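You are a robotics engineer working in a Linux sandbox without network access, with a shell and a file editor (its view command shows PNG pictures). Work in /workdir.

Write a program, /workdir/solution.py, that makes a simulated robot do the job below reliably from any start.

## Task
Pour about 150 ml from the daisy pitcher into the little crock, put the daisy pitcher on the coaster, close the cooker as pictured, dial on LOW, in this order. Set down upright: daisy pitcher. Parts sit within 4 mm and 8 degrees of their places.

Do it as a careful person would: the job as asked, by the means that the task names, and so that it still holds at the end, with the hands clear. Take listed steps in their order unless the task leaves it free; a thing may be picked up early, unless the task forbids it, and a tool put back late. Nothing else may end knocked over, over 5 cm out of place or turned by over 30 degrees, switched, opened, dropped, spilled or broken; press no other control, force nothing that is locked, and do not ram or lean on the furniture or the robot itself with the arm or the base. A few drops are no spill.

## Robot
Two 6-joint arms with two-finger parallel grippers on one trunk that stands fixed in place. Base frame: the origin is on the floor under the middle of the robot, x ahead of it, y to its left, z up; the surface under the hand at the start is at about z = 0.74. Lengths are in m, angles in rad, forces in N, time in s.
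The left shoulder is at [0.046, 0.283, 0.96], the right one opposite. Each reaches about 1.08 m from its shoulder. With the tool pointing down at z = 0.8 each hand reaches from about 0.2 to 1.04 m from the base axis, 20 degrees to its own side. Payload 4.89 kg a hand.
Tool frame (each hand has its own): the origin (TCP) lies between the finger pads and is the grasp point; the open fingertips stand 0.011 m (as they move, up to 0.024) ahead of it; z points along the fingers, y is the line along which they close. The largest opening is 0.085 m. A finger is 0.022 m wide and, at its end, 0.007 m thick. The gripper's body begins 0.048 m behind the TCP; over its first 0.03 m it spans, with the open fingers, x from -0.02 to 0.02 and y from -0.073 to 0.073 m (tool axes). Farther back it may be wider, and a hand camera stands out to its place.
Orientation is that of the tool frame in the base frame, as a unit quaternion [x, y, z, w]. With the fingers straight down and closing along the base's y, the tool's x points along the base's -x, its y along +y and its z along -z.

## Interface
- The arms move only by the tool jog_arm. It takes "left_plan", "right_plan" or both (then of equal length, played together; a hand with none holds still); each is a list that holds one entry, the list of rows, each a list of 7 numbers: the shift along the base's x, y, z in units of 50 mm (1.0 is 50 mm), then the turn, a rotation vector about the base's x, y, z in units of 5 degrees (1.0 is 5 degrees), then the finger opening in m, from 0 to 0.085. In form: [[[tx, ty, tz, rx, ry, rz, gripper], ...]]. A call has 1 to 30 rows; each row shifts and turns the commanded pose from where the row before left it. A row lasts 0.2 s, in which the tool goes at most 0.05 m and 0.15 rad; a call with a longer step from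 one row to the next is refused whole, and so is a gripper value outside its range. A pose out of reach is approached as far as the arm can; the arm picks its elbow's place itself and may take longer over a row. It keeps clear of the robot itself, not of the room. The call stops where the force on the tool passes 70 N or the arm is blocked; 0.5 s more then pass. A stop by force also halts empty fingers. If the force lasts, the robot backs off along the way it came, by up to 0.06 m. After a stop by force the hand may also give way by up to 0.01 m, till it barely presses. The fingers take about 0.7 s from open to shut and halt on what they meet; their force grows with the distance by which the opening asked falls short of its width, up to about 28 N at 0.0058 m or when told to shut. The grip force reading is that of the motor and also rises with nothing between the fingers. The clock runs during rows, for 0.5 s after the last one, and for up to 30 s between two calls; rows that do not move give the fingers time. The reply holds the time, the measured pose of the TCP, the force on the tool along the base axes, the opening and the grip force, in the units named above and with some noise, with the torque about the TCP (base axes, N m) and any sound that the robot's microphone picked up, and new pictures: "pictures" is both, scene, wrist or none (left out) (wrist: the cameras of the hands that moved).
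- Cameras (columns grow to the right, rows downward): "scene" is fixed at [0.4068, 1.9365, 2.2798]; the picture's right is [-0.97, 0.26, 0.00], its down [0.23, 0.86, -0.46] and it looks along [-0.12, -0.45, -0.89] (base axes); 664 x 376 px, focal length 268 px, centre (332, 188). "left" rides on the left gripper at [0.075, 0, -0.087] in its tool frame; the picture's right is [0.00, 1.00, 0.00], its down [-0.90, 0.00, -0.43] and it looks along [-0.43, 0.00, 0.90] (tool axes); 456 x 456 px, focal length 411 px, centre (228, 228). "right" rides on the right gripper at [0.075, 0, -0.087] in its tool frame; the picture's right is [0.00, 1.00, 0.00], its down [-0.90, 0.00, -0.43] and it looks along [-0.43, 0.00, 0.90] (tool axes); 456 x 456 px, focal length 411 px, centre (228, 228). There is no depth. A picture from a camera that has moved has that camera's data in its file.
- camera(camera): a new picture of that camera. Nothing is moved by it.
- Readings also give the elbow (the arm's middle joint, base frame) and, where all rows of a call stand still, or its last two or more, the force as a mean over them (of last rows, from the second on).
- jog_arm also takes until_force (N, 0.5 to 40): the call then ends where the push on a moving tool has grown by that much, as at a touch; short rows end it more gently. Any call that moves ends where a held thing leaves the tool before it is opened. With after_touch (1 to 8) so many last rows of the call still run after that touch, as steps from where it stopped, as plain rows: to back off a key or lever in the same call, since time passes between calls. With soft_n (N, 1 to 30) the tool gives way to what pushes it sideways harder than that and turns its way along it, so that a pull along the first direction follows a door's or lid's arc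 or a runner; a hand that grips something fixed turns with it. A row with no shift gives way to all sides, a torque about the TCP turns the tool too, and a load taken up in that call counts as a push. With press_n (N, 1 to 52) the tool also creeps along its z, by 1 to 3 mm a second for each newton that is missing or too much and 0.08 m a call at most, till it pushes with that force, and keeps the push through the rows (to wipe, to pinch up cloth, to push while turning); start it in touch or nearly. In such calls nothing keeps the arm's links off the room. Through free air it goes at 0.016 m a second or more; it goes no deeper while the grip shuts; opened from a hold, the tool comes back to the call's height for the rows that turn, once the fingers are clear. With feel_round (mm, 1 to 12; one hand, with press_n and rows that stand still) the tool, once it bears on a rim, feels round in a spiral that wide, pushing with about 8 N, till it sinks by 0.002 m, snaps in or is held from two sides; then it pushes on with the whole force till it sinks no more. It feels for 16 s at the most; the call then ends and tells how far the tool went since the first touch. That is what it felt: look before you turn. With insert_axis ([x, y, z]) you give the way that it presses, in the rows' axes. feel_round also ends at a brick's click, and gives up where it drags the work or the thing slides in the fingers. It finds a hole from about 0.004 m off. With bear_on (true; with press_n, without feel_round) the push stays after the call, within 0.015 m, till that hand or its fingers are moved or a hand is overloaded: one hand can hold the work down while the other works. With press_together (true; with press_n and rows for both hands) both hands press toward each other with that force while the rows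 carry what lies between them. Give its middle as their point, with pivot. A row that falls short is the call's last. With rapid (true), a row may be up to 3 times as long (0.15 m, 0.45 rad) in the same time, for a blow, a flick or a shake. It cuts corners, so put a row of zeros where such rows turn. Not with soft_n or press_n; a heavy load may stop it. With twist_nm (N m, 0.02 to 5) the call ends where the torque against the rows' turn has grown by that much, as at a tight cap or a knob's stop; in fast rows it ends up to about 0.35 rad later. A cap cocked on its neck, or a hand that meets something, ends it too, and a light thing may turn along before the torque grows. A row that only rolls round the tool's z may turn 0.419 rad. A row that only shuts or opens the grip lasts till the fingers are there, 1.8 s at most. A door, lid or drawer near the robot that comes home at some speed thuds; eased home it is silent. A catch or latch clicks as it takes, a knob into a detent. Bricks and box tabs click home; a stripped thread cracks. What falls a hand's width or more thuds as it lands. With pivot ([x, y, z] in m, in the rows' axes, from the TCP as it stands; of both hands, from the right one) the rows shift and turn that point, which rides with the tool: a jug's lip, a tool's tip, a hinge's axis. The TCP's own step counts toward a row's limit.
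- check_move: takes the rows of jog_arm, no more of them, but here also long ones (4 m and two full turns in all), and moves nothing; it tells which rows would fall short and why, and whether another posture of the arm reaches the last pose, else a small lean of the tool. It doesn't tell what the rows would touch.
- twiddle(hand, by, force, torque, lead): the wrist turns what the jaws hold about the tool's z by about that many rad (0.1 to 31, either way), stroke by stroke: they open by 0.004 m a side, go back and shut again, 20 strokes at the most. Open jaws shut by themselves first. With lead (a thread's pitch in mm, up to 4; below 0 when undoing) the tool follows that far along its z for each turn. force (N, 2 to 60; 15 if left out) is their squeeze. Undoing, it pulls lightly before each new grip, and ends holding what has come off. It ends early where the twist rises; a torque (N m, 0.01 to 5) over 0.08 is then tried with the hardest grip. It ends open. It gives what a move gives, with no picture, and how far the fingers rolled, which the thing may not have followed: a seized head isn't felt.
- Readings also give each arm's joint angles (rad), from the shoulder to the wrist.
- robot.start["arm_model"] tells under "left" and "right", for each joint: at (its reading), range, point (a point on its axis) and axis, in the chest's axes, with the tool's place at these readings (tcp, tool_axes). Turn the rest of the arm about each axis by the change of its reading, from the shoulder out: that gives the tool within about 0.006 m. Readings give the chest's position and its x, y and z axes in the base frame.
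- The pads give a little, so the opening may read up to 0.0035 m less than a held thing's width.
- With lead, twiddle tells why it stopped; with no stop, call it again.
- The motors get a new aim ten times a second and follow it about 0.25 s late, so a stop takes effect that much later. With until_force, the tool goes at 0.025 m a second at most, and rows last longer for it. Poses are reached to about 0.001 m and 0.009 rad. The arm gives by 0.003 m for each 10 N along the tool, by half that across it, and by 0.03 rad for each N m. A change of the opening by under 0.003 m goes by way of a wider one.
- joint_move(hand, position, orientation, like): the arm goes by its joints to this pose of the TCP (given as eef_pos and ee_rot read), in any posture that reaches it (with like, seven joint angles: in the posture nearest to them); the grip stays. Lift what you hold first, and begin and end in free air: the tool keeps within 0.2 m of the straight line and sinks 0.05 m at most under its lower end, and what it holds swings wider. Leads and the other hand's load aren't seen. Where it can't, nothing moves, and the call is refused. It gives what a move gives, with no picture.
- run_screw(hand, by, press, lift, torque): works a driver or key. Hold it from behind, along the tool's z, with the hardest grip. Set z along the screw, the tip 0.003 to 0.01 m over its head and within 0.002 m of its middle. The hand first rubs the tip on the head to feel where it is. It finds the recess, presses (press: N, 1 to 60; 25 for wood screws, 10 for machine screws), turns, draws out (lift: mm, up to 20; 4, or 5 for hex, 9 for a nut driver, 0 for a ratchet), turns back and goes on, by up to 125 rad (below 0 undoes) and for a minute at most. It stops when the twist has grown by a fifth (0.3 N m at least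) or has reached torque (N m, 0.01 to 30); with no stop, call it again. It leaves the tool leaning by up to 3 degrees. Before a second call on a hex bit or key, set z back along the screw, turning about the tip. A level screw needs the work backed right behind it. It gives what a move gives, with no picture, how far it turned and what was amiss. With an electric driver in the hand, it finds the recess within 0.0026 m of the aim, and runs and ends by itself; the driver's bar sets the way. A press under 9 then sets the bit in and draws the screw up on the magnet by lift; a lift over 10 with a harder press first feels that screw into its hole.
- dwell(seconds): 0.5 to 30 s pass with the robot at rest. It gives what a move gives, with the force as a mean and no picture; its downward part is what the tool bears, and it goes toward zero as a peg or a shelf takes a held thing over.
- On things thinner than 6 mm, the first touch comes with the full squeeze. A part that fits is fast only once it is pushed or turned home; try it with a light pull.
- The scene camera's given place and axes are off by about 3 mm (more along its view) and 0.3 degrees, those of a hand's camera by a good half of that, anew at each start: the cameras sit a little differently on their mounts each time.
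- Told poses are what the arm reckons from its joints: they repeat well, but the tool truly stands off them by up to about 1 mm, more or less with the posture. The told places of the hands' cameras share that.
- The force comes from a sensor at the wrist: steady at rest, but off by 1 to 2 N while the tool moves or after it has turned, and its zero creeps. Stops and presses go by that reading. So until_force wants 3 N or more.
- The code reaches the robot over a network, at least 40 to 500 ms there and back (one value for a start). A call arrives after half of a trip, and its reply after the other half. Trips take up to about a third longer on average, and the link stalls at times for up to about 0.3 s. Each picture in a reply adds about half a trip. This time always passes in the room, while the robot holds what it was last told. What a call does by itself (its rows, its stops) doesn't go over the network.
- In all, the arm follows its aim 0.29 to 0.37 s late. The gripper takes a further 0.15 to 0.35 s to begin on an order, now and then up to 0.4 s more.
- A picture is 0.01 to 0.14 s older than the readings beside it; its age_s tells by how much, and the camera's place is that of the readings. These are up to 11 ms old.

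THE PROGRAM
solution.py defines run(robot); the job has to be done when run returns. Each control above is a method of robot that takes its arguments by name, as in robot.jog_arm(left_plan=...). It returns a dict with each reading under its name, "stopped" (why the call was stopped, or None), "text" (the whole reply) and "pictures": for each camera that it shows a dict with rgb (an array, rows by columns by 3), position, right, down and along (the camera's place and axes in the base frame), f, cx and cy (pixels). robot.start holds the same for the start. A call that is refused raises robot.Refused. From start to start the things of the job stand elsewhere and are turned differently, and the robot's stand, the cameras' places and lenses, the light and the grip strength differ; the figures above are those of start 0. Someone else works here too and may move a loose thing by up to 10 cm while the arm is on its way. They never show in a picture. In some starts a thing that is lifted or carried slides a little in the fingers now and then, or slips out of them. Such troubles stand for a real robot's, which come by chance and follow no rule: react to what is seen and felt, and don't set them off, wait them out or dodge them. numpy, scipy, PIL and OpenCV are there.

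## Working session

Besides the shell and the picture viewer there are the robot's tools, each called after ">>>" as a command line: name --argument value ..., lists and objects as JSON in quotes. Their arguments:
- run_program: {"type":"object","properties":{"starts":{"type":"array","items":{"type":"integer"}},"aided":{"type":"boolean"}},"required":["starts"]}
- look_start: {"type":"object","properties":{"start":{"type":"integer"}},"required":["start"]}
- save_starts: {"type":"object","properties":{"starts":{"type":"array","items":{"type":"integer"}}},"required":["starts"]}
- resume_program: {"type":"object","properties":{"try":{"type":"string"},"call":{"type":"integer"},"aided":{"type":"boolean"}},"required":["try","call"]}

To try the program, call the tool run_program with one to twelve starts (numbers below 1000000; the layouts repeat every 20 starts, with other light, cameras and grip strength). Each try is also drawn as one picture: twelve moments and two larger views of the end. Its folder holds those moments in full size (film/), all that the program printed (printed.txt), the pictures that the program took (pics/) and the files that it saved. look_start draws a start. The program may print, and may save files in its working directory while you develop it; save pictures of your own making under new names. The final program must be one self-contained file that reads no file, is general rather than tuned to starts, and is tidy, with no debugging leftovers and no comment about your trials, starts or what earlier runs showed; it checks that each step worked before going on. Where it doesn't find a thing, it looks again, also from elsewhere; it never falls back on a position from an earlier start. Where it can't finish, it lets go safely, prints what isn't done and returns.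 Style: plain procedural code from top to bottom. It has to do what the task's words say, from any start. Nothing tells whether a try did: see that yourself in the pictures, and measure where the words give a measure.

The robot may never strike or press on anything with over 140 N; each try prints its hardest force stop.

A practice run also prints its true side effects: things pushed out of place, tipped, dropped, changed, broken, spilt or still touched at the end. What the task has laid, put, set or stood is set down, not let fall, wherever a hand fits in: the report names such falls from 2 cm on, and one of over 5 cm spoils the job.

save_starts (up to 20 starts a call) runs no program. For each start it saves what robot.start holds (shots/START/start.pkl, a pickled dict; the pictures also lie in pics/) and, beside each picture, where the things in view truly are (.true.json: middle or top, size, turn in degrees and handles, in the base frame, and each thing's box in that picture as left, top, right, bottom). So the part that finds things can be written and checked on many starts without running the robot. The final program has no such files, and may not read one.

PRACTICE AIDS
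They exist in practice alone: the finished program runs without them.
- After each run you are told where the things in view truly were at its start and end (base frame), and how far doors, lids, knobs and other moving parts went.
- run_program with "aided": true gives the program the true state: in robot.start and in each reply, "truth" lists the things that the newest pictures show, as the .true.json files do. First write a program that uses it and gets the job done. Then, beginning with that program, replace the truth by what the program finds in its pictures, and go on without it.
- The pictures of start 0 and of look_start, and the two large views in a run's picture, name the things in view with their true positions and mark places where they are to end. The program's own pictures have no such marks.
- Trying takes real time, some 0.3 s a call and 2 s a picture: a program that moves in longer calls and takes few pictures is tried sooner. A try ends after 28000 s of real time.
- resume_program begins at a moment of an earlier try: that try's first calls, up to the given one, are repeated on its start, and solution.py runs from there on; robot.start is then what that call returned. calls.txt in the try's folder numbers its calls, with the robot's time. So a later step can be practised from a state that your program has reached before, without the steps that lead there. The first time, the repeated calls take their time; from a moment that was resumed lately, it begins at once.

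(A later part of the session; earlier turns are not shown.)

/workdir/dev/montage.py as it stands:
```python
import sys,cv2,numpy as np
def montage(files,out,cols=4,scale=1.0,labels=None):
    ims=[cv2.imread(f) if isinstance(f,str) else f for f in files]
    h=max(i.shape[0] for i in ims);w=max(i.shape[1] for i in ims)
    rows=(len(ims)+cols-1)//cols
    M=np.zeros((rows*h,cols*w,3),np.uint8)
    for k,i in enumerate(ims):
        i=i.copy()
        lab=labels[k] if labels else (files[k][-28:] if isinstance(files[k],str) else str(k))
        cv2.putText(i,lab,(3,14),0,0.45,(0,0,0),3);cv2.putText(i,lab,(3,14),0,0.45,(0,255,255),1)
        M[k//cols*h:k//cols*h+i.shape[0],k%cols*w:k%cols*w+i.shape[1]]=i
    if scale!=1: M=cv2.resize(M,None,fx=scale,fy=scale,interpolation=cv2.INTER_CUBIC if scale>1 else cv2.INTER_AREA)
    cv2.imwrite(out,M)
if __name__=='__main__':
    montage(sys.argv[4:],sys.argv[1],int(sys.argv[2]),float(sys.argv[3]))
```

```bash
    return np.vstack([PANEL, *clips] + [FLANGE] * (not state["covered"]))


def likeness(views, name, pose):
    """How sure the pictures are of the thing at this pose. A thermometer needs both its head and its stem."""
    if name == "thermometer":
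        return min(match(views, HEAD, pose)[0], match(views, PROBE, pose)[0]) + 0.05
    return match(views, outline_of(name), pose)[0]


def hidden(viewpoint, points):
    """Which of the points lie behind or in one of the known things."""
    rays = points[..., None, :] + np.geomspace(0.005, 0.3, 16)[:, None] * unit(viewpoint - points)[..., None, :]
    return np.any([solid_distance(rays, solid).min(-1) < 0.002 for _, solid in solids()], 0)


def without_known(view, height):
    """The view with all masked that the known things cover of the level at this height."""
    rows, columns = view["colours"].shape[:2]
    pixels = np.stack(np.meshgrid(np.arange(1.5, columns, 4), np.arange(1.5, rows, 4)), -1)
    colours = view["colours"].copy()
    colours[..., 3] *= cv2.resize(np.float32(~hidden(eye(view), on_level(view, pixels, height))), (columns, rows))
    return dict(view, colours=colours)


def sight(view, name):
    """(likeness, pose) of what looks most like the thing in this picture."""
    mark, heights, rise, tilt, _ = SEARCH[name]
    outline, found = outline_of(name), []
    slim = name == "thermometer"
    if slim:
        view = without_known(view, TABLE + 0.025)
    rows, columns = view["colours"].shape[:2]
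    pixels = np.stack(np.meshgrid(np.arange(0, columns, 4), np.arange(0, rows, 4)), -1)
    spins = np.array([standing(np.zeros(3), turn) for turn in np.arange(0.0, 360.0, 3.0)])
    lying = turned(np.eye(4), heading(90.0), 8.0 * slim, np.zeros(3))
    for height in heights:
        poses = np.tile(np.eye(4), (*pixels.shape[:2], 1, 1))
        poses[..., :3, 3] = on_level(view, pixels, height)
        blur = 0.007 * view["f"] / (eye(view)[2] - height) if slim else 4.0
        merit = match([view], mark, poses, blur).reshape(pixels.shape[:2])
        peaks = merit == ndimage.maximum_filter(merit, 9)
        for pose in poses[peaks][np.argsort(-merit[peaks])[:8 if slim else 4]]:
            for spread in ((0.005, 0.005, rise / 2, 0, 0, 4), (0.002, 0.002, rise, tilt, tilt, 3)):
                axes = standing(pose[:3, 3])
                options = axes @ spins @ lying
                pose = refine([view], outline, options[np.argmax(match([view], outline, options, 4.0))], spread, axes)
            found.append((likeness([view], name, pose), pose))
    return max(found, key=lambda option: option[0])


'''
open(p,'w').write(s)
E
cat > parts/50_find.py <<'E'
# ---------------------------------------------------------------- finding things

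def look(hand):
    """A new view from a hand's camera. Its first few with open fingers also serve to calibrate it."""
    play(hand, [], rest=1, pictures="wrist")
    replies = state["finger pictures"][hand]
    if len(replies) < 3 and width_of(hand) > WIDE_OPEN - 0.0002:
        replies.append(state["readings"])
        calibrate(hand, replies)
    return view_of(state["readings"], hand)


def look_at(hands, points, distance, elevation=90.0, dislike=lambda way: 0.0, lowest=TABLE):
    """Bring one of the hands to where its camera has the points in plain sight, and look.
    `dislike` puts a cost on the direction from the points to the camera."""
    points = np.reshape(points, (-1, 3))
    middle = (points.min(0) + points.max(0)) / 2
    ways = [(90.0, 0.0)] + list(itertools.product((78.0, 66.0, 54.0, 42.0, 30.0), np.arange(0.0, 360.0, 30.0)))
    rolls = np.array([standing(np.zeros(3), roll) for roll in np.arange(0.0, 360.0, 30.0)]) @ np.linalg.inv(MOUNT)
    options = []
    for (rise, around), farther in itertools.product(ways, (1.0, 1.4)):
        way = np.cos(np.radians(rise)) * heading(around) + np.sin(np.radians(rise)) * UP
        place = middle + farther * distance * way
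        cost = abs(rise - elevation) / 10 + 8 * (farther - 1) + 12 * hidden(place, points + 0.008 * way).mean() + dislike(way)
        poses = frame(place, -way, heading(around + 90)) @ rolls
        for hand in hands:
            joints, spare = solve_joints(hand, poses)
            effort = np.abs((joints - joints_of(hand)) * [1, 1, 0.7, 0.5, 0.5, 0.4]).max(1)
            options += [(cost + effort[i], hand, poses[i]) for i in np.flatnonzero((spare > 0) & (poses[:, 2, 3] > lowest))]

    def crowding(hand, pose):
        busy = OTHER[hand] in state["held"]
        room = clearance(hand, solve_joints(hand, pose)[0], WIDE_OPEN, other=busy)[0]
        return strain(hand, [pose], WIDE_OPEN) if room > 0.03 else np.inf

    choice = cheapest(options, crowding)
    if choice is None:
        raise Trouble("there is no place to look from")
    hand, pose = choice
    state["opening"][hand] = WIDE_OPEN
    travel(hand, pose)
    return look(hand)


def overview(hands, place):
    """A wide view of the table round a place, from above all that stands on it."""
    view = look_at(hands, at_height(place, CROCK_TOP + 0.01), 0.44, lowest=TABLE + 0.38)
    state["overviews"].append(view)
    return view


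def guesses(name, hands, last):
    """Poses at which the thing may be: where it last was, then what old and new wide views show."""
    if last is not None:
        yield last
    else:
        for merit, pose in sorted((sight(view, name) for view in state["overviews"]), key=lambda s: -s[0])[:3]:
            if merit > LIKELY:
                yield pose
    near = scene.get("cooker", standing([0.65, 0.05, TABLE])) if last is None else last
    places = [np.array([x, y, TABLE]) for x, y in itertools.product((0.42, 0.8), (-0.3, 0.0, 0.3, 0.6))]
    for place in [near[:3, 3]] + sorted(places, key=lambda place: level_gap(place, near[:3, 3])):
        try:
            merit, pose = sight(overview(hands, place), name)
        except Trouble:
            continue
        if merit > LIKELY:
            yield pose


def points_of(name, pose):
    return apply(pose, outline_of(name)[::4, :3])


def find(name, hands=HANDS):
    """Search until a close look shows the thing, note its pose and return that view."""
    last = scene.pop(name, None)
    if name in state["lost"]:
        last = standing(at_height(state["lost"].pop(name)[:3, 3], SEARCH[name][1][0]))
    for guess in guesses(name, hands, last):
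        for _ in range(2):
            view = look_at(hands, points_of(name, guess), SEARCH[name][4], lowest=guess[2, 3] + 0.08)
            merit, pose = sight(view, name)
            if merit > SURE and level_gap(pose[:3, 3], guess[:3, 3]) < 0.04:
                scene[name] = pose
                return view
            if merit < LIKELY:
                break
            guess = pose
    raise Trouble(f"the {name} is nowhere to be seen")


def confirm(views, name):
    """Whether the pictures show the thing about where it was; if so, its pose is brought up to date."""
    spin = 1.5 if name in ("cooker", "pitcher", "thermometer") else 0.0
    pose = refine(views, outline_of(name), scene[name], (0.003, 0.003, 0, 0, 0, spin), standing(scene[name][:3, 3]), 6.0)
    if support(views, outline_of(name), pose) < LIKELY:
        return False
    scene[name] = pose
    return True


def watch(hand, name, distance=0.33):
    """Let a free hand see, from aside, that a thing is still in its place, or else find it anew."""
    before = scene.pop(name)
    try:
        view = look_at([hand], points_of(name, before), distance, 50.0, lowest=KNOB_SEATED + 0.05)
    finally:
        scene[name] = before
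    if confirm([view], name) and level_gap(scene[name][:3, 3], before[:3, 3]) < 0.005:
        scene[name] = before
        return view
    return find(name, [hand])


def find_leaflet():
    """Note the leaflet, which leans behind the cooker, and the wall behind it."""
    cooker = scene["cooker"]
    overview(HANDS, apply(cooker, [-0.15, 0.12, 0]))
    views = state["overviews"]
    spots = np.array(list(itertools.product(np.arange(-0.46, -0.12, 0.01), np.arange(-0.4, 0.4, 0.02), [TABLE - CROCK_TOP])))
    best = -1.0, None
    for turn in np.arange(-28.0, 29.0, 4.0):
        poses = np.tile(standing(np.zeros(3), facing(cooker) + turn), (len(spots), 1, 1))
        poses[:, :3, 3] = apply(cooker, spots)
        pose = poses[np.argmax(match(views, LEAFLET, poses, 8.0))]
        pose = refine(views, LEAFLET, pose, (0.008, 0.02, 0, 0, 0, 3), blur=8.0)
        best = max(best, (match(views, LEAFLET, pose)[0], pose), key=lambda option: option[0])
    if support(views, LEAFLET, best[1]) < SURE:
        raise Trouble("the leaflet is nowhere to be seen")
    scene["leaflet"] = best[1]
    scene["wall"] = standing(best[1][:3, 3] - 0.25 * cooker[:3, 0], facing(cooker))


def find_board(view):
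    """Note the drying board by the hole in its block, which stands near the seal."""
    seal = at_height(scene["seal"][:3, 3], TABLE + 0.055)
    poses = np.array([standing(seal - far * heading(around), around - 22.8)
                      for far in np.arange(0.112, 0.136, 0.002) for around in np.arange(0.0, 360.0, 1.0)])
    merit = contrasts(view, ring(0.0025, 0.0, DARK, 12), poses, 3.0)[0].min(1)
    if merit.max() > SURE:
        scene["board"] = poses[np.argmax(merit)]


def survey():
    find("cooker")
    overview(HANDS, apply(scene["cooker"], [0, -0.1, 0]))
    find_leaflet()
    find("lid")
    find_board(find("seal"))
    find("coaster")


# ---------------------------------------------------------------- taking and setting down

def take(name, hand, grip, opening, width, way_in):
    """Grip a thing; `grip` is the tool's pose in the thing's frame."""
    reach(hand, shifted(scene[name] @ grip, way_in), opening)
    if not confirm([look(hand)], name):
        raise Trouble(f"the {name} is no longer where it was")
    goal = scene[name] @ grip
    go(hand, shifted(goal, 0.6 * way_in))
    go(hand, goal, 0.005, until_force=5)
    if np.linalg.norm(difference(pose_of(hand), goal)[0]) < 0.004:
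        settle(hand, goal, within=0.001)
        if abs(set_grip(hand, 0.0) - width) < 0.004:
            state.update({"held width": width, "taken from": scene.pop(name), "let go at": opening})
            state["held"][hand] = name, np.linalg.inv(grip)
            return
        set_grip(hand, opening)
    go(hand, shifted(goal, way_in))
    raise Trouble(f"the grip on the {name} failed")


def held_pose(hand):
    return pose_of(hand) @ state["held"][hand][1]


def tool_for(hand, pose):
    """The tool pose that brings the held thing to this pose."""
    return pose @ np.linalg.inv(state["held"][hand][1])


def check_hold(hand, views, outline, spread=(0.003, 0.0005, 0.003, 1, 4, 1)):
    """See how the held thing sits in the fingers now."""
    tool = pose_of(hand)
    tries = [refine(views, outline, held_pose(hand), scale * np.array(spread), tool, blur, 20)
             for scale, blur in ((0.5, 4.0), (1.0, 10.0), (2.5, 24.0))]
    pose = tries[np.argmax(match(views, outline, tries) - [0.0, 0.01, 0.03])]
    if support(views, outline, pose) > LIKELY:
        state["held"][hand] = state["held"][hand][0], np.linalg.inv(tool) @ pose


def lower(hand, pose, point=(0, 0, 0), above=0.01):
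    """Lower the held thing toward a pose until it bears on something. Returns by how much it is too high."""
    goal = tool_for(hand, pose)
    go(hand, shifted(goal, above * UP))
    settle(hand, shifted(goal, above * UP), apply(state["held"][hand][1], point))
    start = pose_of(hand)
    depths = np.concatenate([np.arange(0.005, above - 0.008, 0.005), above + np.arange(-0.008, 0.012, 0.0015)])
    play(hand, [shifted(start, -depth * UP) for depth in depths], until_force=5)
    return pose_of(hand)[2, 3] - goal[2, 3]


def release(hand, back=0.06):
    """Let go of the held thing where it is, and draw back."""
    pose = held_pose(hand)
    scene[state["held"].pop(hand)[0]] = pose
    set_grip(hand, state["let go at"])
    go(hand, backed(pose_of(hand), back))


E
python3 - <<'E'
p='/workdir/parts/60_pour.py';s=open(p).read()
a=s.index('def held_at_tilt');b=s.index('def pouring_pose')
keep=s[a:b]
s='''# ---------------------------------------------------------------- pouring

'''+keep+'''def milk_in(view, pitcher):
    """The ml in the upright pitcher, from where the white milk meets its cream wall."""
    depths = np.arange(0.008, PITCHER_DEPTH, 0.0005)
    poses = np.array([standing(apply(pitcher, [0, 0, -depth])) for depth in depths])
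    shore = ring(PITCHER_BORE, 0.0, LIGHT / 4 + GREY / 2, 72)
    values, seen = contrasts(view, shore, poses, 2.0)
    points = apply(np.linalg.inv(pitcher), poses[:, None, :3, 3] + shore[:, :3])
    camera = apply(np.linalg.inv(pitcher), eye(view))
    at_rim = points + (camera - points) * points[..., 2:] / (points[..., 2:] - camera[2])
    seen &= np.linalg.norm(at_rim, axis=-1) < PITCHER_BORE - 0.0018
    merit = (values * seen).sum(1) / np.maximum(seen.sum(1), 20)
    if merit.max() < 0.15:
        raise Trouble("the level in the pitcher can't be seen")
    return 1e6 * np.pi * PITCHER_BORE ** 2 * (PITCHER_DEPTH - depths[np.argmax(merit)])


def pouring_pose(toward, tilt):
    """The pitcher tipped toward a bearing, its lip over the crock and its belly clear of the rim."""
    a = np.radians(max(tilt, 1.0))
    height = CROCK_TOP + 0.026 + min(PITCHER_HEIGHT * np.cos(a), 0.05 / np.tan(a))
    lip = at_height(scene["cooker"][:3, 3], height) - 0.012 * heading(toward)
    return turned(standing(lip - SPOUT_OUT * heading(toward), toward), heading(toward + 90), tilt, lip)


def carrying_pose(below, spout):
    return standing(at_height(below[:3, 3], CROCK_TOP + PITCHER_HEIGHT + 0.035), spout)


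def upright_way(hand, in_hand, a, b, step=0.03, turn=0.12):
    """Tool poses that carry the upright pitcher from a to b, turning it the way the wrist allows."""
    short = wrap(facing(b) - facing(a))
    shift = b[:3, 3] - a[:3, 3]
    first = standing(a[:3, 3], facing(a)) @ np.linalg.inv(in_hand)
    for spin in (short, short - np.copysign(360, short)):
        count = int(1.5 * max(np.linalg.norm(shift) / step, np.radians(abs(spin)) / turn)) + 2
        parts = [t * t * (3 - 2 * t) for t in np.linspace(0, 1, count)]
        way = [shifted(turned(first, UP, t * spin, a[:3, 3]), t * shift) for t in parts]
        if np.abs(np.diff(solve_joints(hand, way)[0], axis=0)).max() < 1.3:
            break
    return way


def carrying_strain(hand, in_hand, a, b):
    return strain(hand, upright_way(hand, in_hand, a, b, 0.1, 0.5), 2 * PITCHER_RADIUS,
                  carried("pitcher", in_hand), ("pitcher", "handle"))


def best_turn(start, cost):
    """(cost, bearing) of the bearing near `start` that costs least; the cost is inf if none works."""
    choice = cheapest([(abs(turn) / 150, start + turn) for turn in np.arange(-180.0, 180.0, 20.0)], cost)
    return (np.inf, start) if choice is None else (cost(*choice) + abs(choice[0] - start) / 150, choice[0])


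def plan_pour(hand, in_hand, start):
    """The best (cost, bearing) for pouring with this grip, from the carrying pose `start`."""
    def cost(toward):
        tipping = [pouring_pose(toward, tilt) @ np.linalg.inv(in_hand) for tilt in (0, 25, 45, 60, 72, 86)]
        total = strain(hand, tipping, 2 * PITCHER_RADIUS, carried("pitcher", in_hand), ("pitcher", "handle"))
        if np.isfinite(total):
            total += carrying_strain(hand, in_hand, start, carrying_pose(scene["cooker"], toward))
        return total

    return best_turn(facing(start), cost)


def standing_strain(hand, in_hand, start, pose):
    """How awkward it is to carry the pitcher from `start` to stand at `pose`, and to draw back from it."""
    down = pose @ np.linalg.inv(in_hand)
    total = strain(hand, [down, backed(down, 0.07)], WIDE_OPEN, skip=("pitcher", "handle"))
    if np.isfinite(total):
        over = carrying_pose(pose, facing(pose))
        total += carrying_strain(hand, in_hand, start, over) + carrying_strain(hand, in_hand, over, shifted(pose, 0.04 * UP))
    return total


def on_coaster(spout):
    return standing(scene["coaster"][:3, 3] + PITCHER_HEIGHT * UP, spout)


def plan_standing(hand, in_hand, start):
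    return best_turn(facing(start), lambda spout: standing_strain(hand, in_hand, start, on_coaster(spout)))


def neck_grip(side, lean):
    """The tool round the pitcher's neck, its camera `side` degrees from the spout."""
    return tool_pose(-0.028 * UP, side, lean)


def neck_strain(hand, grip):
    tool = scene["pitcher"] @ grip
    way = [backed(tool, back) for back in (0.09, 0.06, 0.03, 0.0)] + [shifted(tool, 0.15 * UP)]
    return strain(hand, way, 0.08, skip=("pitcher",))


def plan_pouring_grip():
    """(hand, grip) that serves for pouring, seeing the level and setting down; None if there is none."""
    def cost(hand, grip):
        total, in_hand = neck_strain(hand, grip), np.linalg.inv(grip)
        if np.isfinite(total):
            pouring, toward = plan_pour(hand, in_hand, carrying_pose(scene["pitcher"], facing(scene["pitcher"])))
            total += pouring
            if np.isfinite(total):
                total += plan_standing(hand, in_hand, carrying_pose(scene["cooker"], toward))[0]
        return total

    return cheapest([(abs(side) / 10 + abs(lean - 28) / 8, hand, neck_grip(side, lean))
                     for hand, side, lean in itertools.product(HANDS, (0.0, -12.0, 12.0, -24.0, 24.0), (20, 28, 36))], cost)


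def bare_table(place):
    """Whether the wide views show nothing but the table's wood round this place."""
    points = np.vstack([place + radius * heading(np.arange(0.0, 360.0, 4.0)) for radius in (0.01, 0.025, 0.04, 0.055)])
    if any(solid_distance(place + np.outer([0.0, 0.05, 0.1], UP), solid).min() < 0.075 for name, solid in solids() if name != "table"):
        return False
    for view in state["overviews"]:
        colours = sample(view["colours"], project(view, points))
        if colours[:, 3].min() > 0.99 and colours[:, 0].min() > 0.5 and np.ptp(colours[:, :3], axis=1).max() < 0.4:
            return True
    return False


def plan_shift():
    """(hand, grip, pose): how to stand the pitcher on a free spot where it can be gripped for pouring."""
    pitcher = scene["pitcher"]
    start = carrying_pose(pitcher, facing(pitcher))
    grips = [(hand, neck_grip(side, lean)) for hand, side, lean
             in itertools.product(HANDS, np.arange(0.0, 360.0, 15.0), range(-60, 61, 10))]
    grips = [(neck_strain(hand, grip) + abs(grip[0, 1]) - grip[2, 0], hand, grip) for hand, grip in grips]
    grips = sorted((option for option in grips if np.isfinite(option[0])), key=lambda option: option[0])[:12]
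    options = []
    for dx, dy in itertools.product(np.arange(-0.4, 0.41, 0.04), repeat=2):
        place = at_height(pitcher[:3, 3] + (dx, dy, 0), TABLE)
        if np.hypot(dx, dy) < 0.01 or bare_table(place):
            for shoulder, turn in itertools.product(state["shoulder"].values(), (0.0, -40.0, 40.0, -80.0, 80.0)):
                cost = 8 * np.hypot(dx, dy) + 10 * abs(level_gap(place, shoulder) - 0.7) + abs(turn) / 60
                options.append((cost, standing(place + PITCHER_HEIGHT * UP, bearing(place - shoulder) + turn)))
    for _, pose in sorted(options, key=lambda option: option[0]):
        choice = cheapest(grips, lambda hand, grip: standing_strain(hand, np.linalg.inv(grip), start, pose))
        if choice is not None:
            scene["pitcher"] = pose
            serves = plan_pouring_grip() is not None
            scene["pitcher"] = pitcher
            if serves:
                return *choice, pose
    raise Trouble("the pitcher can't be reached")


def lift_pitcher(hand, grip):
    take("pitcher", hand, grip, WIDE_OPEN, 2 * PITCHER_RADIUS, -0.09 * (scene["pitcher"] @ grip)[:3, 2])
    raise_pitcher(hand)


def raise_pitcher(hand):
    pitcher = held_pose(hand)
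    go(hand, tool_for(hand, carrying_pose(pitcher, facing(pitcher))), 0.02)


def carry_pitcher(hand, below, spout):
    park(OTHER[hand])
    play(hand, upright_way(hand, state["held"][hand][1], held_pose(hand), carrying_pose(below, spout)))


def stand_pitcher(hand, pose):
    carry_pitcher(hand, pose, facing(pose))
    go(hand, tool_for(hand, shifted(pose, 0.03 * UP)), 0.025)
    check_hold(hand, [look(hand)], RIM)
    lower(hand, pose)
    release(hand, 0.08)


def tip_pitcher(hand, toward, final):
    """Tip the pitcher over the crock as far as `final` and back. Returns the ml that are left in it."""
    def swing(tilts, rest=0):
        play(hand, [tool_for(hand, pouring_pose(toward, tilt)) for tilt in tilts], rest)

    brink = max(tilt_keeping(state["milk"]) - 15, 10.0)
    swing(np.linspace(0, brink, int(brink / 4) + 2)[1:])
    check_hold(hand, [look(hand)], RIM)
    flowing = np.linspace(brink, final, int((final - brink) / 2) + 2)[1:]
    swing(flowing, rest=14)
    swing(np.linspace(final, 0, 16)[1:], rest=6)
    view = look(hand)
    check_hold(hand, [view], RIM)
    return milk_in(view, held_pose(hand))


def pour():
    state["milk"] = milk_in(find("pitcher"), scene["pitcher"])
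    keep = state.setdefault("milk at first", state["milk"]) - POUR_ML
    if state["milk"] < keep + 10:
        return
    choice = plan_pouring_grip()
    if choice is None:
        hand, grip, pose = plan_shift()
        lift_pitcher(hand, grip)
        stand_pitcher(hand, pose)
        find("pitcher")
        choice = plan_pouring_grip()
    if choice is None:
        raise Trouble("the pitcher can't be gripped for pouring")
    hand, grip = choice
    lift_pitcher(hand, grip)
    for watched in (False, True):
        cost, toward = plan_pour(hand, state["held"][hand][1], held_pose(hand))
        if np.isinf(cost):
            raise Trouble("the crock can't be reached")
        carry_pitcher(hand, pouring_pose(toward, 0), toward)
        if not watched:
            watch(OTHER[hand], "cooker")
    check_hold(hand, [look(hand)], RIM)
    go(hand, tool_for(hand, pouring_pose(toward, 0)))
    tilt = tilt_keeping(keep + 2)
    for _ in range(4):
        state["milk"] = tip_pitcher(hand, toward, min(tilt, 92.0))
        if state["milk"] < max(keep, 0) + 10:
            raise_pitcher(hand)
            return
        tilt += tilt_keeping(keep) - tilt_keeping(state["milk"])
    raise Trouble("too little milk came out")


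def put_pitcher_on_coaster():
    if not state["held"]:
        find("pitcher")
        if level_gap(scene["pitcher"][:3, 3], scene["coaster"][:3, 3]) < 0.015:
            return
        choice = plan_pouring_grip() or plan_shift()[:2]
        lift_pitcher(*choice)
    hand, = state["held"]
    for watched in (False, True):
        cost, spout = plan_standing(hand, state["held"][hand][1], held_pose(hand))
        if np.isinf(cost):
            raise Trouble("the coaster can't be reached")
        if not watched:
            carry_pitcher(hand, scene["coaster"], spout)
            watch(OTHER[hand], "coaster", 0.42)
    stand_pitcher(hand, on_coaster(spout))
    if not confirm([look(hand)], "pitcher") or level_gap(scene["pitcher"][:3, 3], scene["coaster"][:3, 3]) > 0.015:
        raise Trouble("the pitcher doesn't stand on the coaster")


'''
open(p,'w').write(s)
E
cat > parts/70_close.py <<'E'
# ---------------------------------------------------------------- closing the cooker

def seat(height, toward=0.0):
    return standing(at_height(scene["cooker"][:3, 3], height), toward)


def is_seated(name, height, within):
    pose = scene[name]
    return (level_gap(pose[:3, 3], scene["cooker"][:3, 3]) < within and abs(pose[2, 3] - height) < 0.005
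            and angle_between(pose[:3, 2], UP) < 5)


def awkwardness(hand, pose):
    """A small cost for reaching far and for a wrist that is rolled far round."""
    return 3 * level_gap(pose[:3, 3], state["shoulder"][hand]) + 0.25 * abs(solve_joints(hand, pose)[0][0, 5])


def lay_on_crock(name, height, grips, opening, width, own):
    """Take the seal or the lid by one of the (cost, grip) options and lay it on the crock."""
    pose = scene[name]

    def cost(hand, grip, toward):
        here, there = pose @ grip, seat(height + 0.01, toward) @ grip
        return (strain(hand, [here, shifted(here, 0.14 * UP)], opening, skip=own)
                + strain(hand, [there, shifted(there, 0.05 * UP)], opening, skip=own))

    choice = cheapest([(extra + awkwardness(hand, pose @ grip) + abs(turn) / 100, hand, grip, facing(pose) + turn)
                       for hand, (extra, grip), turn in itertools.product(HANDS, grips, (0, -40, 40, -80, 80))], cost)
    if choice is None:
        raise Trouble(f"the {name} can't be reached")
    hand, grip, toward = choice
    take(name, hand, grip, opening, width, 0.07 * UP)
    go(hand, tool_for(hand, standing(at_height(pose[:3, 3], height + 0.045), facing(pose))))
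    travel(hand, tool_for(hand, seat(height + 0.045, toward)))
    aside = watch(OTHER[hand], "cooker")
    check_hold(hand, [look(hand), aside], OUTLINES[name])
    if level_gap(held_pose(hand)[:3, 3], scene["cooker"][:3, 3]) > 0.02:
        reach(hand, tool_for(hand, seat(height + 0.045, toward)), 0.0)
    lower(hand, seat(height, toward), above=0.014)
    state["covered"] = True
    release(hand)
    return hand


def fit_part(name, height, within, *how):
    """Lay a part on the crock, and again if need be, until a look from above shows it in its place."""
    find(name)
    for _ in range(3):
        if not is_seated(name, height, within):
            confirm([find(name, [lay_on_crock(name, height, *how)])], "cooker")
    if not is_seated(name, height, within):
        raise Trouble(f"the {name} doesn't sit in its place")


def fit_seal():
    band = SEAL_OUTER - SEAL_INNER
    grips = [(0.0, tool_pose((SEAL_INNER + band / 2) * heading(around), around + side, 0.0, fingertip(band) - 0.0055))
             for around, side in itertools.product(np.arange(0.0, 360.0, 20.0), (-90, 90))]
    fit_part("seal", SEAL_SEATED, 0.0028, grips, 0.03, band, ("seal", "cooker", "table", "board"))


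def fit_lid():
    grips = [(abs(lean) / 30, tool_pose(-0.009 * UP, side, lean, fingertip(2 * KNOB_RADIUS) - 0.009))
             for side, lean in itertools.product(np.arange(0.0, 360.0, 30.0), (0, -20, 20))]
    fit_part("lid", KNOB_SEATED, 0.0035, grips, 0.06, 2 * KNOB_RADIUS, ("lid", "knob"))


def inspect_cooker(hands=HANDS):
    """Look at the lidded cooker from above: note where it stands and how far its clips are open."""
    before = scene["lid"]
    view = find("lid", hands)
    scene["cooker"] = shifted(scene["cooker"], at_height(difference(before, scene["lid"])[0], 0))
    scene["seal"] = seat(SEAL_SEATED)
    turn, _ = best_of([view], scene["cooker"], np.arange(-40.0, 40.0), lambda turn: placed(standing(np.zeros(3), turn), PANEL))
    scene["cooker"] = scene["cooker"] @ standing(np.zeros(3), turn)
    for side in state["clips"]:
        state["clips"][side], _ = best_of([view], scene["cooker"], np.arange(-3.0, CLIP_OPEN + 1),
                                          lambda angle: placed(clip_pose(side, angle), CLIP))
    if not confirm([view], "cooker"):
        raise Trouble("the cooker isn't under its lid")
    return view


def clip_strokes(side, lean, count, flip):
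    """For each of `count` strokes, the tool poses that swing a gripped clip on toward shut."""
    strokes, marks = [], np.linspace(state["clips"][side], -3.0, count + 1)
    out = facing(scene["cooker"]) + side
    for first, last in zip(marks, marks[1:]):
        clip = scene["cooker"] @ clip_pose(side, first)
        grip = tool_pose(apply(clip, [0.001, 0, 0.045]), out + flip, -lean if flip else lean, fingertip(CLIP_WIDTH) - 0.008)
        swings = np.linspace(0, last - first, int((first - last) / 5) + 2)
        strokes.append([turned(grip, clip[:3, 1], swing, clip[:3, 3]) for swing in swings])
    return strokes


def shut_clip(side):
    def cost(hand, *how):
        strokes = clip_strokes(side, *how)
        poses = [backed(strokes[0][0], 0.06), *itertools.chain(*strokes), backed(strokes[-1][-1], 0.05)]
        return strain(hand, poses, 0.04, skip=("clips", "lid", "seal"))

    options = [(abs(lean + (state["clips"][side] + 3) / count / 2) / 30 + count / 2 + flip / 180
                + 3 * level_gap(apply(scene["cooker"], 0.1 * heading(side)), state["shoulder"][hand]), hand, lean, count, flip)
               for hand, lean, count, flip in itertools.product(HANDS, range(-45, 21, 5), (1, 2, 3), (0, 180))
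               if lean + (state["clips"][side] + 3) / count < 42]
    choice = cheapest(options, cost)
    if choice is None:
        raise Trouble("a clip can't be reached")
    hand, strokes = choice[0], clip_strokes(side, *choice[1:])
    reach(hand, backed(strokes[0][0], 0.06), 0.04)
    seen = support([look(hand)], np.vstack([placed(clip_pose(side, state["clips"][side]), CLIP)]), scene["cooker"])
    print("clip", seen)
    for stroke in strokes:
        go(hand, stroke[0])
        settle(hand, stroke[0], within=0.001)
        set_grip(hand, CLIP_WIDTH - 0.004)
        play(hand, stroke[1:])
        set_grip(hand, 0.04)
    go(hand, backed(pose_of(hand), 0.05))


def shut_clips():
    for _ in range(5):
        inspect_cooker()
        side = max(state["clips"], key=state["clips"].get)
        if state["clips"][side] < 4:
            return
        shut_clip(side)
    raise Trouble("a clip won't shut")


def in_knob(toward):
    """The thermometer at home in the lid's knob."""
    return frame(at_height(scene["lid"][:3, 3], KNOB_SEATED + HEAD_THICKNESS / 2), heading(toward), -UP)


def plan_insertion(hand, grip):
    """The best (cost, bearing) for standing the thermometer in the knob with this grip."""
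    def cost(toward):
        home = in_knob(toward) @ grip
        return strain(hand, [shifted(home, 0.14 * UP), home, backed(home, 0.05)], 0.055, skip=("knob", "thermometer"))

    return best_turn(bearing(state["shoulder"][hand] - scene["lid"][:3, 3]), cost)


def way_out():
    """Shifts that lift the lying thermometer clear, first away from the cooker if it lies close by."""
    points = apply(scene["thermometer"], np.linspace(0 * PROBE_TIP, PROBE_TIP, 8)) - scene["cooker"][:3, 3]
    nearest = min((at_height(point, 0) for point in points), key=np.linalg.norm)
    aside = max(0.0, 0.13 - np.linalg.norm(nearest)) * unit(nearest)
    return [0.02 * UP, 0.025 * UP + aside, 0.15 * UP + aside]


def take_thermometer():
    first = find("thermometer")
    pose = scene["thermometer"]
    across = unit(np.cross(pose[:3, 0], eye(first) - pose[:3, 3]))
    second = look_at(HANDS, points_of("thermometer", pose) + 0.02 * UP, 0.24, 60.0, lambda way: 20 * max(0.0, 0.45 - abs(way @ across)))
    pose = refine([first, second], OUTLINES["thermometer"], pose, (0.002, 0.002, 0.005, 0, 4, 1.5), blur=8.0, rounds=24)
    scene["thermometer"] = pose

    def cost(hand, grip):
        tool = pose @ grip
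        total = strain(hand, [backed(tool, 0.08), backed(tool, 0.03), tool] + [shifted(tool, shift) for shift in way_out()],
                       0.046, skip=("thermometer", "table", "board"))
        return total + plan_insertion(hand, grip)[0] if np.isfinite(total) else total

    options = []
    for hand, flip, lean in itertools.product(HANDS, (0, 180), range(-20, 46, 5)):
        tool = tool_pose(pose[:3, 3], facing(pose) + flip, -lean if flip else lean, fingertip(2 * HEAD_RADIUS) - 0.008)
        options.append((abs(lean - 30) / 30 + flip / 90 + 2 * level_gap(pose[:3, 3], state["shoulder"][hand]),
                        hand, np.linalg.inv(pose) @ tool))
    choice = cheapest(options, cost)
    if choice is None:
        raise Trouble("the thermometer can't be reached")
    hand, grip = choice
    shifts = way_out()
    take("thermometer", hand, grip, 0.046, 2 * HEAD_RADIUS, -0.08 * (pose @ grip)[:3, 2])
    start = pose_of(hand)
    for shift in shifts:
        go(hand, shifted(start, shift))
    return hand, grip


def thermometer_is_home():
    """Whether a look from above shows the thermometer's face right on top of the knob."""
    view = look_at(HANDS, scene["lid"][:3, 3] + 0.03 * UP, 0.19)
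    face = ring(HEAD_RADIUS, 0.0, LIGHT / 2 + UNLIKE)
    home = standing(at_height(scene["lid"][:3, 3], KNOB_SEATED + HEAD_THICKNESS))
    pose = refine([view], face, home, (0.002, 0.002, 0.004, 0, 0, 0))
    return support([view], face, pose) > SURE and np.abs(difference(home, pose)[0]).max() < 0.006


def fit_thermometer():
    hand, grip = take_thermometer()
    toward = plan_insertion(hand, grip)[1]
    length = PROBE_TIP[0] - HEAD_THICKNESS / 2
    travel(hand, tool_for(hand, shifted(in_knob(toward), (length + 0.025) * UP)))
    for _ in range(3):
        sideways = pose_of(hand)[:3, 1]
        aside = look_at([OTHER[hand]], scene["lid"][:3, 3] + 0.035 * UP, 0.26, 35.0, lambda way: 10 * (1 - abs(way @ sideways)))
        if not confirm([aside], "lid"):
            raise Trouble("the lid is no longer where it was")
        check_hold(hand, [look(hand), aside], PROBE)
        if lower(hand, in_knob(toward), PROBE_TIP, length + 0.012) < 0.005:
            state["let go at"] = 0.055
            release(hand, 0.05)
            break
        go(hand, at_level(pose_of(hand), tool_for(hand, shifted(in_knob(toward), (length + 0.025) * UP))))
    if state["held"] or not thermometer_is_home():
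        raise Trouble("the thermometer isn't in the knob")


def dial_angle(view):
    """How far the dial's pointer is turned clockwise from OFF."""
    angle, merit = best_of([view], scene["cooker"], np.arange(-10.0, 190.0), lambda angle: placed(standing(DIAL, -angle), POINTER))
    if merit < LIKELY:
        raise Trouble("the dial's pointer can't be seen")
    return angle


def dial_push(angle, flip, gap=0.0):
    """The tool with a corner of its nearly shut fingers against the dial's bar, when that stands at `angle`."""
    corner = DIAL + 0.0125 * heading(-angle) + (0.005 + gap) * heading(90.0 - angle)
    return scene["cooker"] @ tool_pose(corner + (0.011, 0.011, -0.007), flip, 0.0, fingertip(0.008))


def look_at_dial(hand):
    dial = apply(scene["cooker"], DIAL)
    view = look_at([hand], dial + 0.01 * UP, 0.22)
    pose = refine([view], PANEL, scene["cooker"], (0.003, 0.003, 0, 0, 0, 0.5), standing(dial), 6.0)
    if support([view], PANEL, pose) < SURE:
        inspect_cooker()
        raise Trouble("the dial is no longer where it was")
    scene["cooker"] = pose
    return dial_angle(view)


def turn_dial():
    """Push the dial's bar round with the fingertips, as there is no room to turn the hand beside the cooker."""
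    def cost(hand, flip):
        poses = [shifted(dial_push(0.0, flip), 0.1 * UP), dial_push(0.0, flip), dial_push(DIAL_LOW, flip)]
        return strain(hand, poses, 0.008, skip=("dial", "panel"))

    choice = cheapest([(awkwardness(hand, dial_push(0.0, flip)) + flip / 90, hand, flip)
                       for hand, flip in itertools.product(HANDS, (0.0, 180.0))], cost)
    if choice is None:
        raise Trouble("the dial can't be reached")
    hand, flip = choice
    aim = DIAL_LOW
    angle = look_at_dial(hand)
    for _ in range(3):
        if angle > DIAL_LOW - 5:
            break
        reach(hand, shifted(dial_push(angle, flip, 0.005), 0.06 * UP), 0.008)
        go(hand, dial_push(angle, flip, 0.005), 0.005, until_force=6)
        play(hand, [dial_push(between, flip) for between in np.linspace(angle, aim, 14)])
        go(hand, dial_push(aim, flip, 0.004))
        go(hand, shifted(pose_of(hand), 0.1 * UP))
        angle = look_at_dial(hand)
        aim += min(DIAL_LOW - angle, 10.0)
    if abs(angle - DIAL_LOW) > 7:
        raise Trouble(f"the dial stands at {angle:.0f} degrees")


E
cat > parts/90_run.py <<'E'
# ---------------------------------------------------------------- the job

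STEPS = [("find the things", survey),
         ("pour 150 ml into the crock", pour),
         ("put the pitcher on the coaster", put_pitcher_on_coaster),
         ("lay the seal on the crock", fit_seal),
         ("put the lid on", fit_lid),
         ("shut the clips", shut_clips),
         ("stand the thermometer in the lid", fit_thermometer),
         ("turn the dial to LOW", turn_dial)]


def begin(robot):
    start = robot.start
    chest = np.array(start["chest position"])
    state.update({"robot": robot, "readings": start, "held": {}, "lost": {}, "covered": False,
                  "clips": {90.0: CLIP_OPEN, -90.0: CLIP_OPEN},
                  "opening": {hand: WIDE_OPEN for hand in HANDS},
                  "shoulder": {hand: chest + start["arm_model"][hand]["point"][0] for hand in HANDS},
                  "mount": {hand: MOUNT for hand in HANDS},
                  "finger pictures": {hand: [start] for hand in HANDS}})
    for hand in HANDS:
        calibrate(hand, [start])
    state["overviews"] = [view_of(start, hand) for hand in HANDS]


def put_back():
    """Set down what a hand holds where it was taken from."""
    for hand, (name, _) in list(state["held"].items()):
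        home = state["taken from"]
        if name == "pitcher":
            raise_pitcher(hand)
            stand_pitcher(hand, home)
        else:
            go(hand, shifted(pose_of(hand), 0.03 * UP))
            reach(hand, tool_for(hand, shifted(home, 0.14 * UP)), 0.0)
            lower(hand, home, above=0.12)
            release(hand)


def succeeds(step, tries):
    """Do a step, beginning afresh with empty hands after any trouble."""
    for attempt in range(tries):
        try:
            if attempt:
                put_back()
            step()
            return True
        except (Trouble, state["robot"].Refused) as trouble:
            print(f"Trouble: {trouble}.")
    return False


def run(robot):
    begin(robot)
    left = list(STEPS)
    while left and succeeds(left[0][1], 5):
        left.pop(0)
    succeeds(put_back, 2)
    for hand in sorted(HANDS, key=lambda hand: pose_of(hand)[2, 3]):
        succeeds(lambda: park(hand), 1)
    print("Not done: " + "; ".join(words for words, _ in left) + "." if left else "The job is done.")
E
sed -i "s/^DIAL = np.array(\[0.102, 0.0, -0.066\]).*/&\nDIAL_LOW = 90.0   # clockwise from OFF/" parts/00_head.py
python3 - <<'E'
p='/workdir/parts/70_close.py';s=open(p).read()
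s=s.replace('''        if lower(hand, in_knob(toward), PROBE_TIP, length + 0.012) < 0.005:
''','''        short = lower(hand, in_knob(toward), PROBE_TIP, length + 0.012)
        if short < 0.005:
''').replace("go(hand, at_level(pose_of(hand), tool_for(hand, shifted(in_knob(toward), (length + 0.025) * UP))))","go(hand, shifted(pose_of(hand), (length + 0.025 - short) * UP))")
open(p,'w').write(s)
E
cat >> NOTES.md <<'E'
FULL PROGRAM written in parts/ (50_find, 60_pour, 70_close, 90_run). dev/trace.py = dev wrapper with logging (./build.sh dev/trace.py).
E
cat > build.sh <<'E'
#!/bin/bash
cd /workdir; cat parts/*.py "$@" > solution.py; python3 -m py_compile solution.py
E
sed -i "s/+\['\/workdir\/dev\/aid.py'\]//; s/setup(R);scene.clear()/state.clear();begin(R);scene.clear()/" dev/env.py; ./build.sh; python3 dev/vtest.py 012 | sort -k2,2 -s | awk '{print}' | grep -v coaster
```

```text
Traceback (most recent call last):
  File "/workdir/dev/vtest.py", line 9, in <module>
    T=tposes(d['truth'])[name];v=view_of(reply(d),d['hand']);t=time.time();F=sight(v,name);s,p=F[0]
                                                                                           ^^^
TypeError: cannot unpack non-iterable numpy.float64 object
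```

```bash
cd /workdir && wc -l parts/*.py && cat build.sh && cat dev/env.py
```

```text
   52 parts/00_head.py
  105 parts/10_geom.py
   82 parts/20_arm.py
  227 parts/30_motion.py
  158 parts/40_vision.py
  109 parts/45_things.py
  212 parts/50_find.py
  255 parts/60_pour.py
  266 parts/70_close.py
   62 parts/90_run.py
 1528 total
#!/bin/bash
cd /workdir; cat parts/*.py "$@" > solution.py; python3 -m py_compile solution.py
import sys,glob,json,time,pickle;sys.path.insert(0,'/workdir/dev')
import util
from montage import montage
for f in sorted(glob.glob('/workdir/parts/*.py')): exec(compile(open(f).read(),f,'exec'))
np.set_printoptions(precision=4,suppress=True,linewidth=200)
def start(s):
    class R: start=pickle.load(open(f'/workdir/shots/{s}/start.pkl','rb'))
    state.clear();begin(R);scene.clear();return R.start
def data(pat='012'):
    for f in sorted(glob.glob(f'/workdir/runs/{pat}*/data.pkl')):
        yield f.split('/')[-2],pickle.load(open(f,'rb'))
def bgr(d,g=1): return (255*(d['pic']['rgb'][:,:,::-1]/255.)**g).astype(np.uint8)
def reply(d): return dict(d['readings'],pictures={d['hand']:d['pic']})
def draw(view,items,scale=1,gain=150):
    im=np.clip(view['colours'][...,2::-1]*np.array([.5,.75,1.1])*gain,0,255);im=(im*(.6+.4*view['colours'][...,3:])).astype(np.uint8)
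    im=cv2.resize(im,None,fx=scale,fy=scale,interpolation=cv2.INTER_CUBIC)
    for o,p in items:
        c,seen=contrasts(view,o,p[None],2.0)
        X=apply(p,o[:,:3]);X=X+o[:,6:7]*unit(np.cross(X-eye(view),o[:,3:6]@p[:3,:3].T))
        for q,v,s in zip(project(view,X),c[0],seen[0]):
            if np.abs(q).max()<2000: cv2.circle(im,tuple(int(x) for x in (q+.5)*scale),1,(255,0,0) if not s else (0,255,0) if v>.5 else (0,255,255) if v>.2 else (255,0,255),-1)
    return im
def cal(D):
    start(0)
    for h in HANDS: calibrate(h,[reply(d) for d in D if d['hand']==h][:2])
def tposes(T):
    g=lambda n:np.array(T[n].get('centre',T[n].get('top')));Y=lambda n:T[n]['yaw'];o={}
    if 'little crock' in T:o['cooker']=frame(at_height(g('little crock'),CROCK_TOP),UP,heading(Y('little crock')-90))
    if 'daisy pitcher' in T:y=Y('daisy pitcher');o['pitcher']=frame(g('daisy pitcher')+.06*UP+.0175*heading(y),UP,heading(y))
    if 'coaster' in T:o['coaster']=shifted(np.eye(4),at_height(g('coaster'),COASTER_TOP))
    if 'little cooker lid' in T:o['lid']=shifted(np.eye(4),g('little cooker lid')+.025*UP)
    if 'lid seal' in T:o['seal']=shifted(np.eye(4),g('lid seal')+.004*UP)
    if 'dial thermometer' in T:
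        t=T['dial thermometer'];a=heading(t['yaw']-90)*np.sin(np.radians(t.get('tilt',0)))+UP*np.cos(np.radians(t.get('tilt',0)))
        y=heading(t['yaw']+180.);o['thermometer']=frame(g('dial thermometer')+a*.053,np.cross(-a,y),-a)
    if 'slow cooker leaflet' in T:o['leaflet']=frame(at_height(g("slow cooker leaflet"),TABLE)+.095*heading(Y("slow cooker leaflet")-90),UP,heading(Y('slow cooker leaflet')-90))
    if 'drying board' in T:o['board']=frame(at_height(g('drying board'),.795),UP,heading(Y('drying board')-90))
    return o
def rect(v,P,z,ur,vr,res=.25,grid=10,ax=(0,1,2)):
    c=v['camera'];p=dict(position=c[:3,3],right=c[:3,0],down=c[:3,1],along=c[:3,2],f=v['f'],cx=228,cy=228,rgb=np.clip(v['colours'][...,:3]*[200,140,80],0,255).astype(np.uint8))
    return util.rect(p,P[:3,3]+z*P[:3,ax[2]],P[:3,ax[0]],P[:3,ax[1]],ur,vr,res,grid,.7)
def tile(ims,path='/workdir/view/a.png',W=1800):
    rows=[[]]
    for i in ims:
        if sum(j.shape[1] for j in rows[-1])+i.shape[1]>W: rows.append([])
        rows[-1].append(i)
    rows=[np.hstack([np.pad(i,((0,max(j.shape[0] for j in r)-i.shape[0]),(0,0),(0,0))) for i in r]) for r in rows]
    w=max(r.shape[1] for r in rows);cv2.imwrite(path,np.vstack([np.pad(r,((0,0),(0,w-r.shape[1]),(0,0))) for r in rows]))
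def fake(f,w=.0852):
    p=util.load(f);h='left' if 'left' in f else 'right'
    t=frame(np.array(p['position']),p['along'],np.array(p['right']))@np.linalg.inv(MOUNT)
    return {'pictures':{h:p},h+'_eef_pos':t[:3,3],h+'_grip_width':w},h
```

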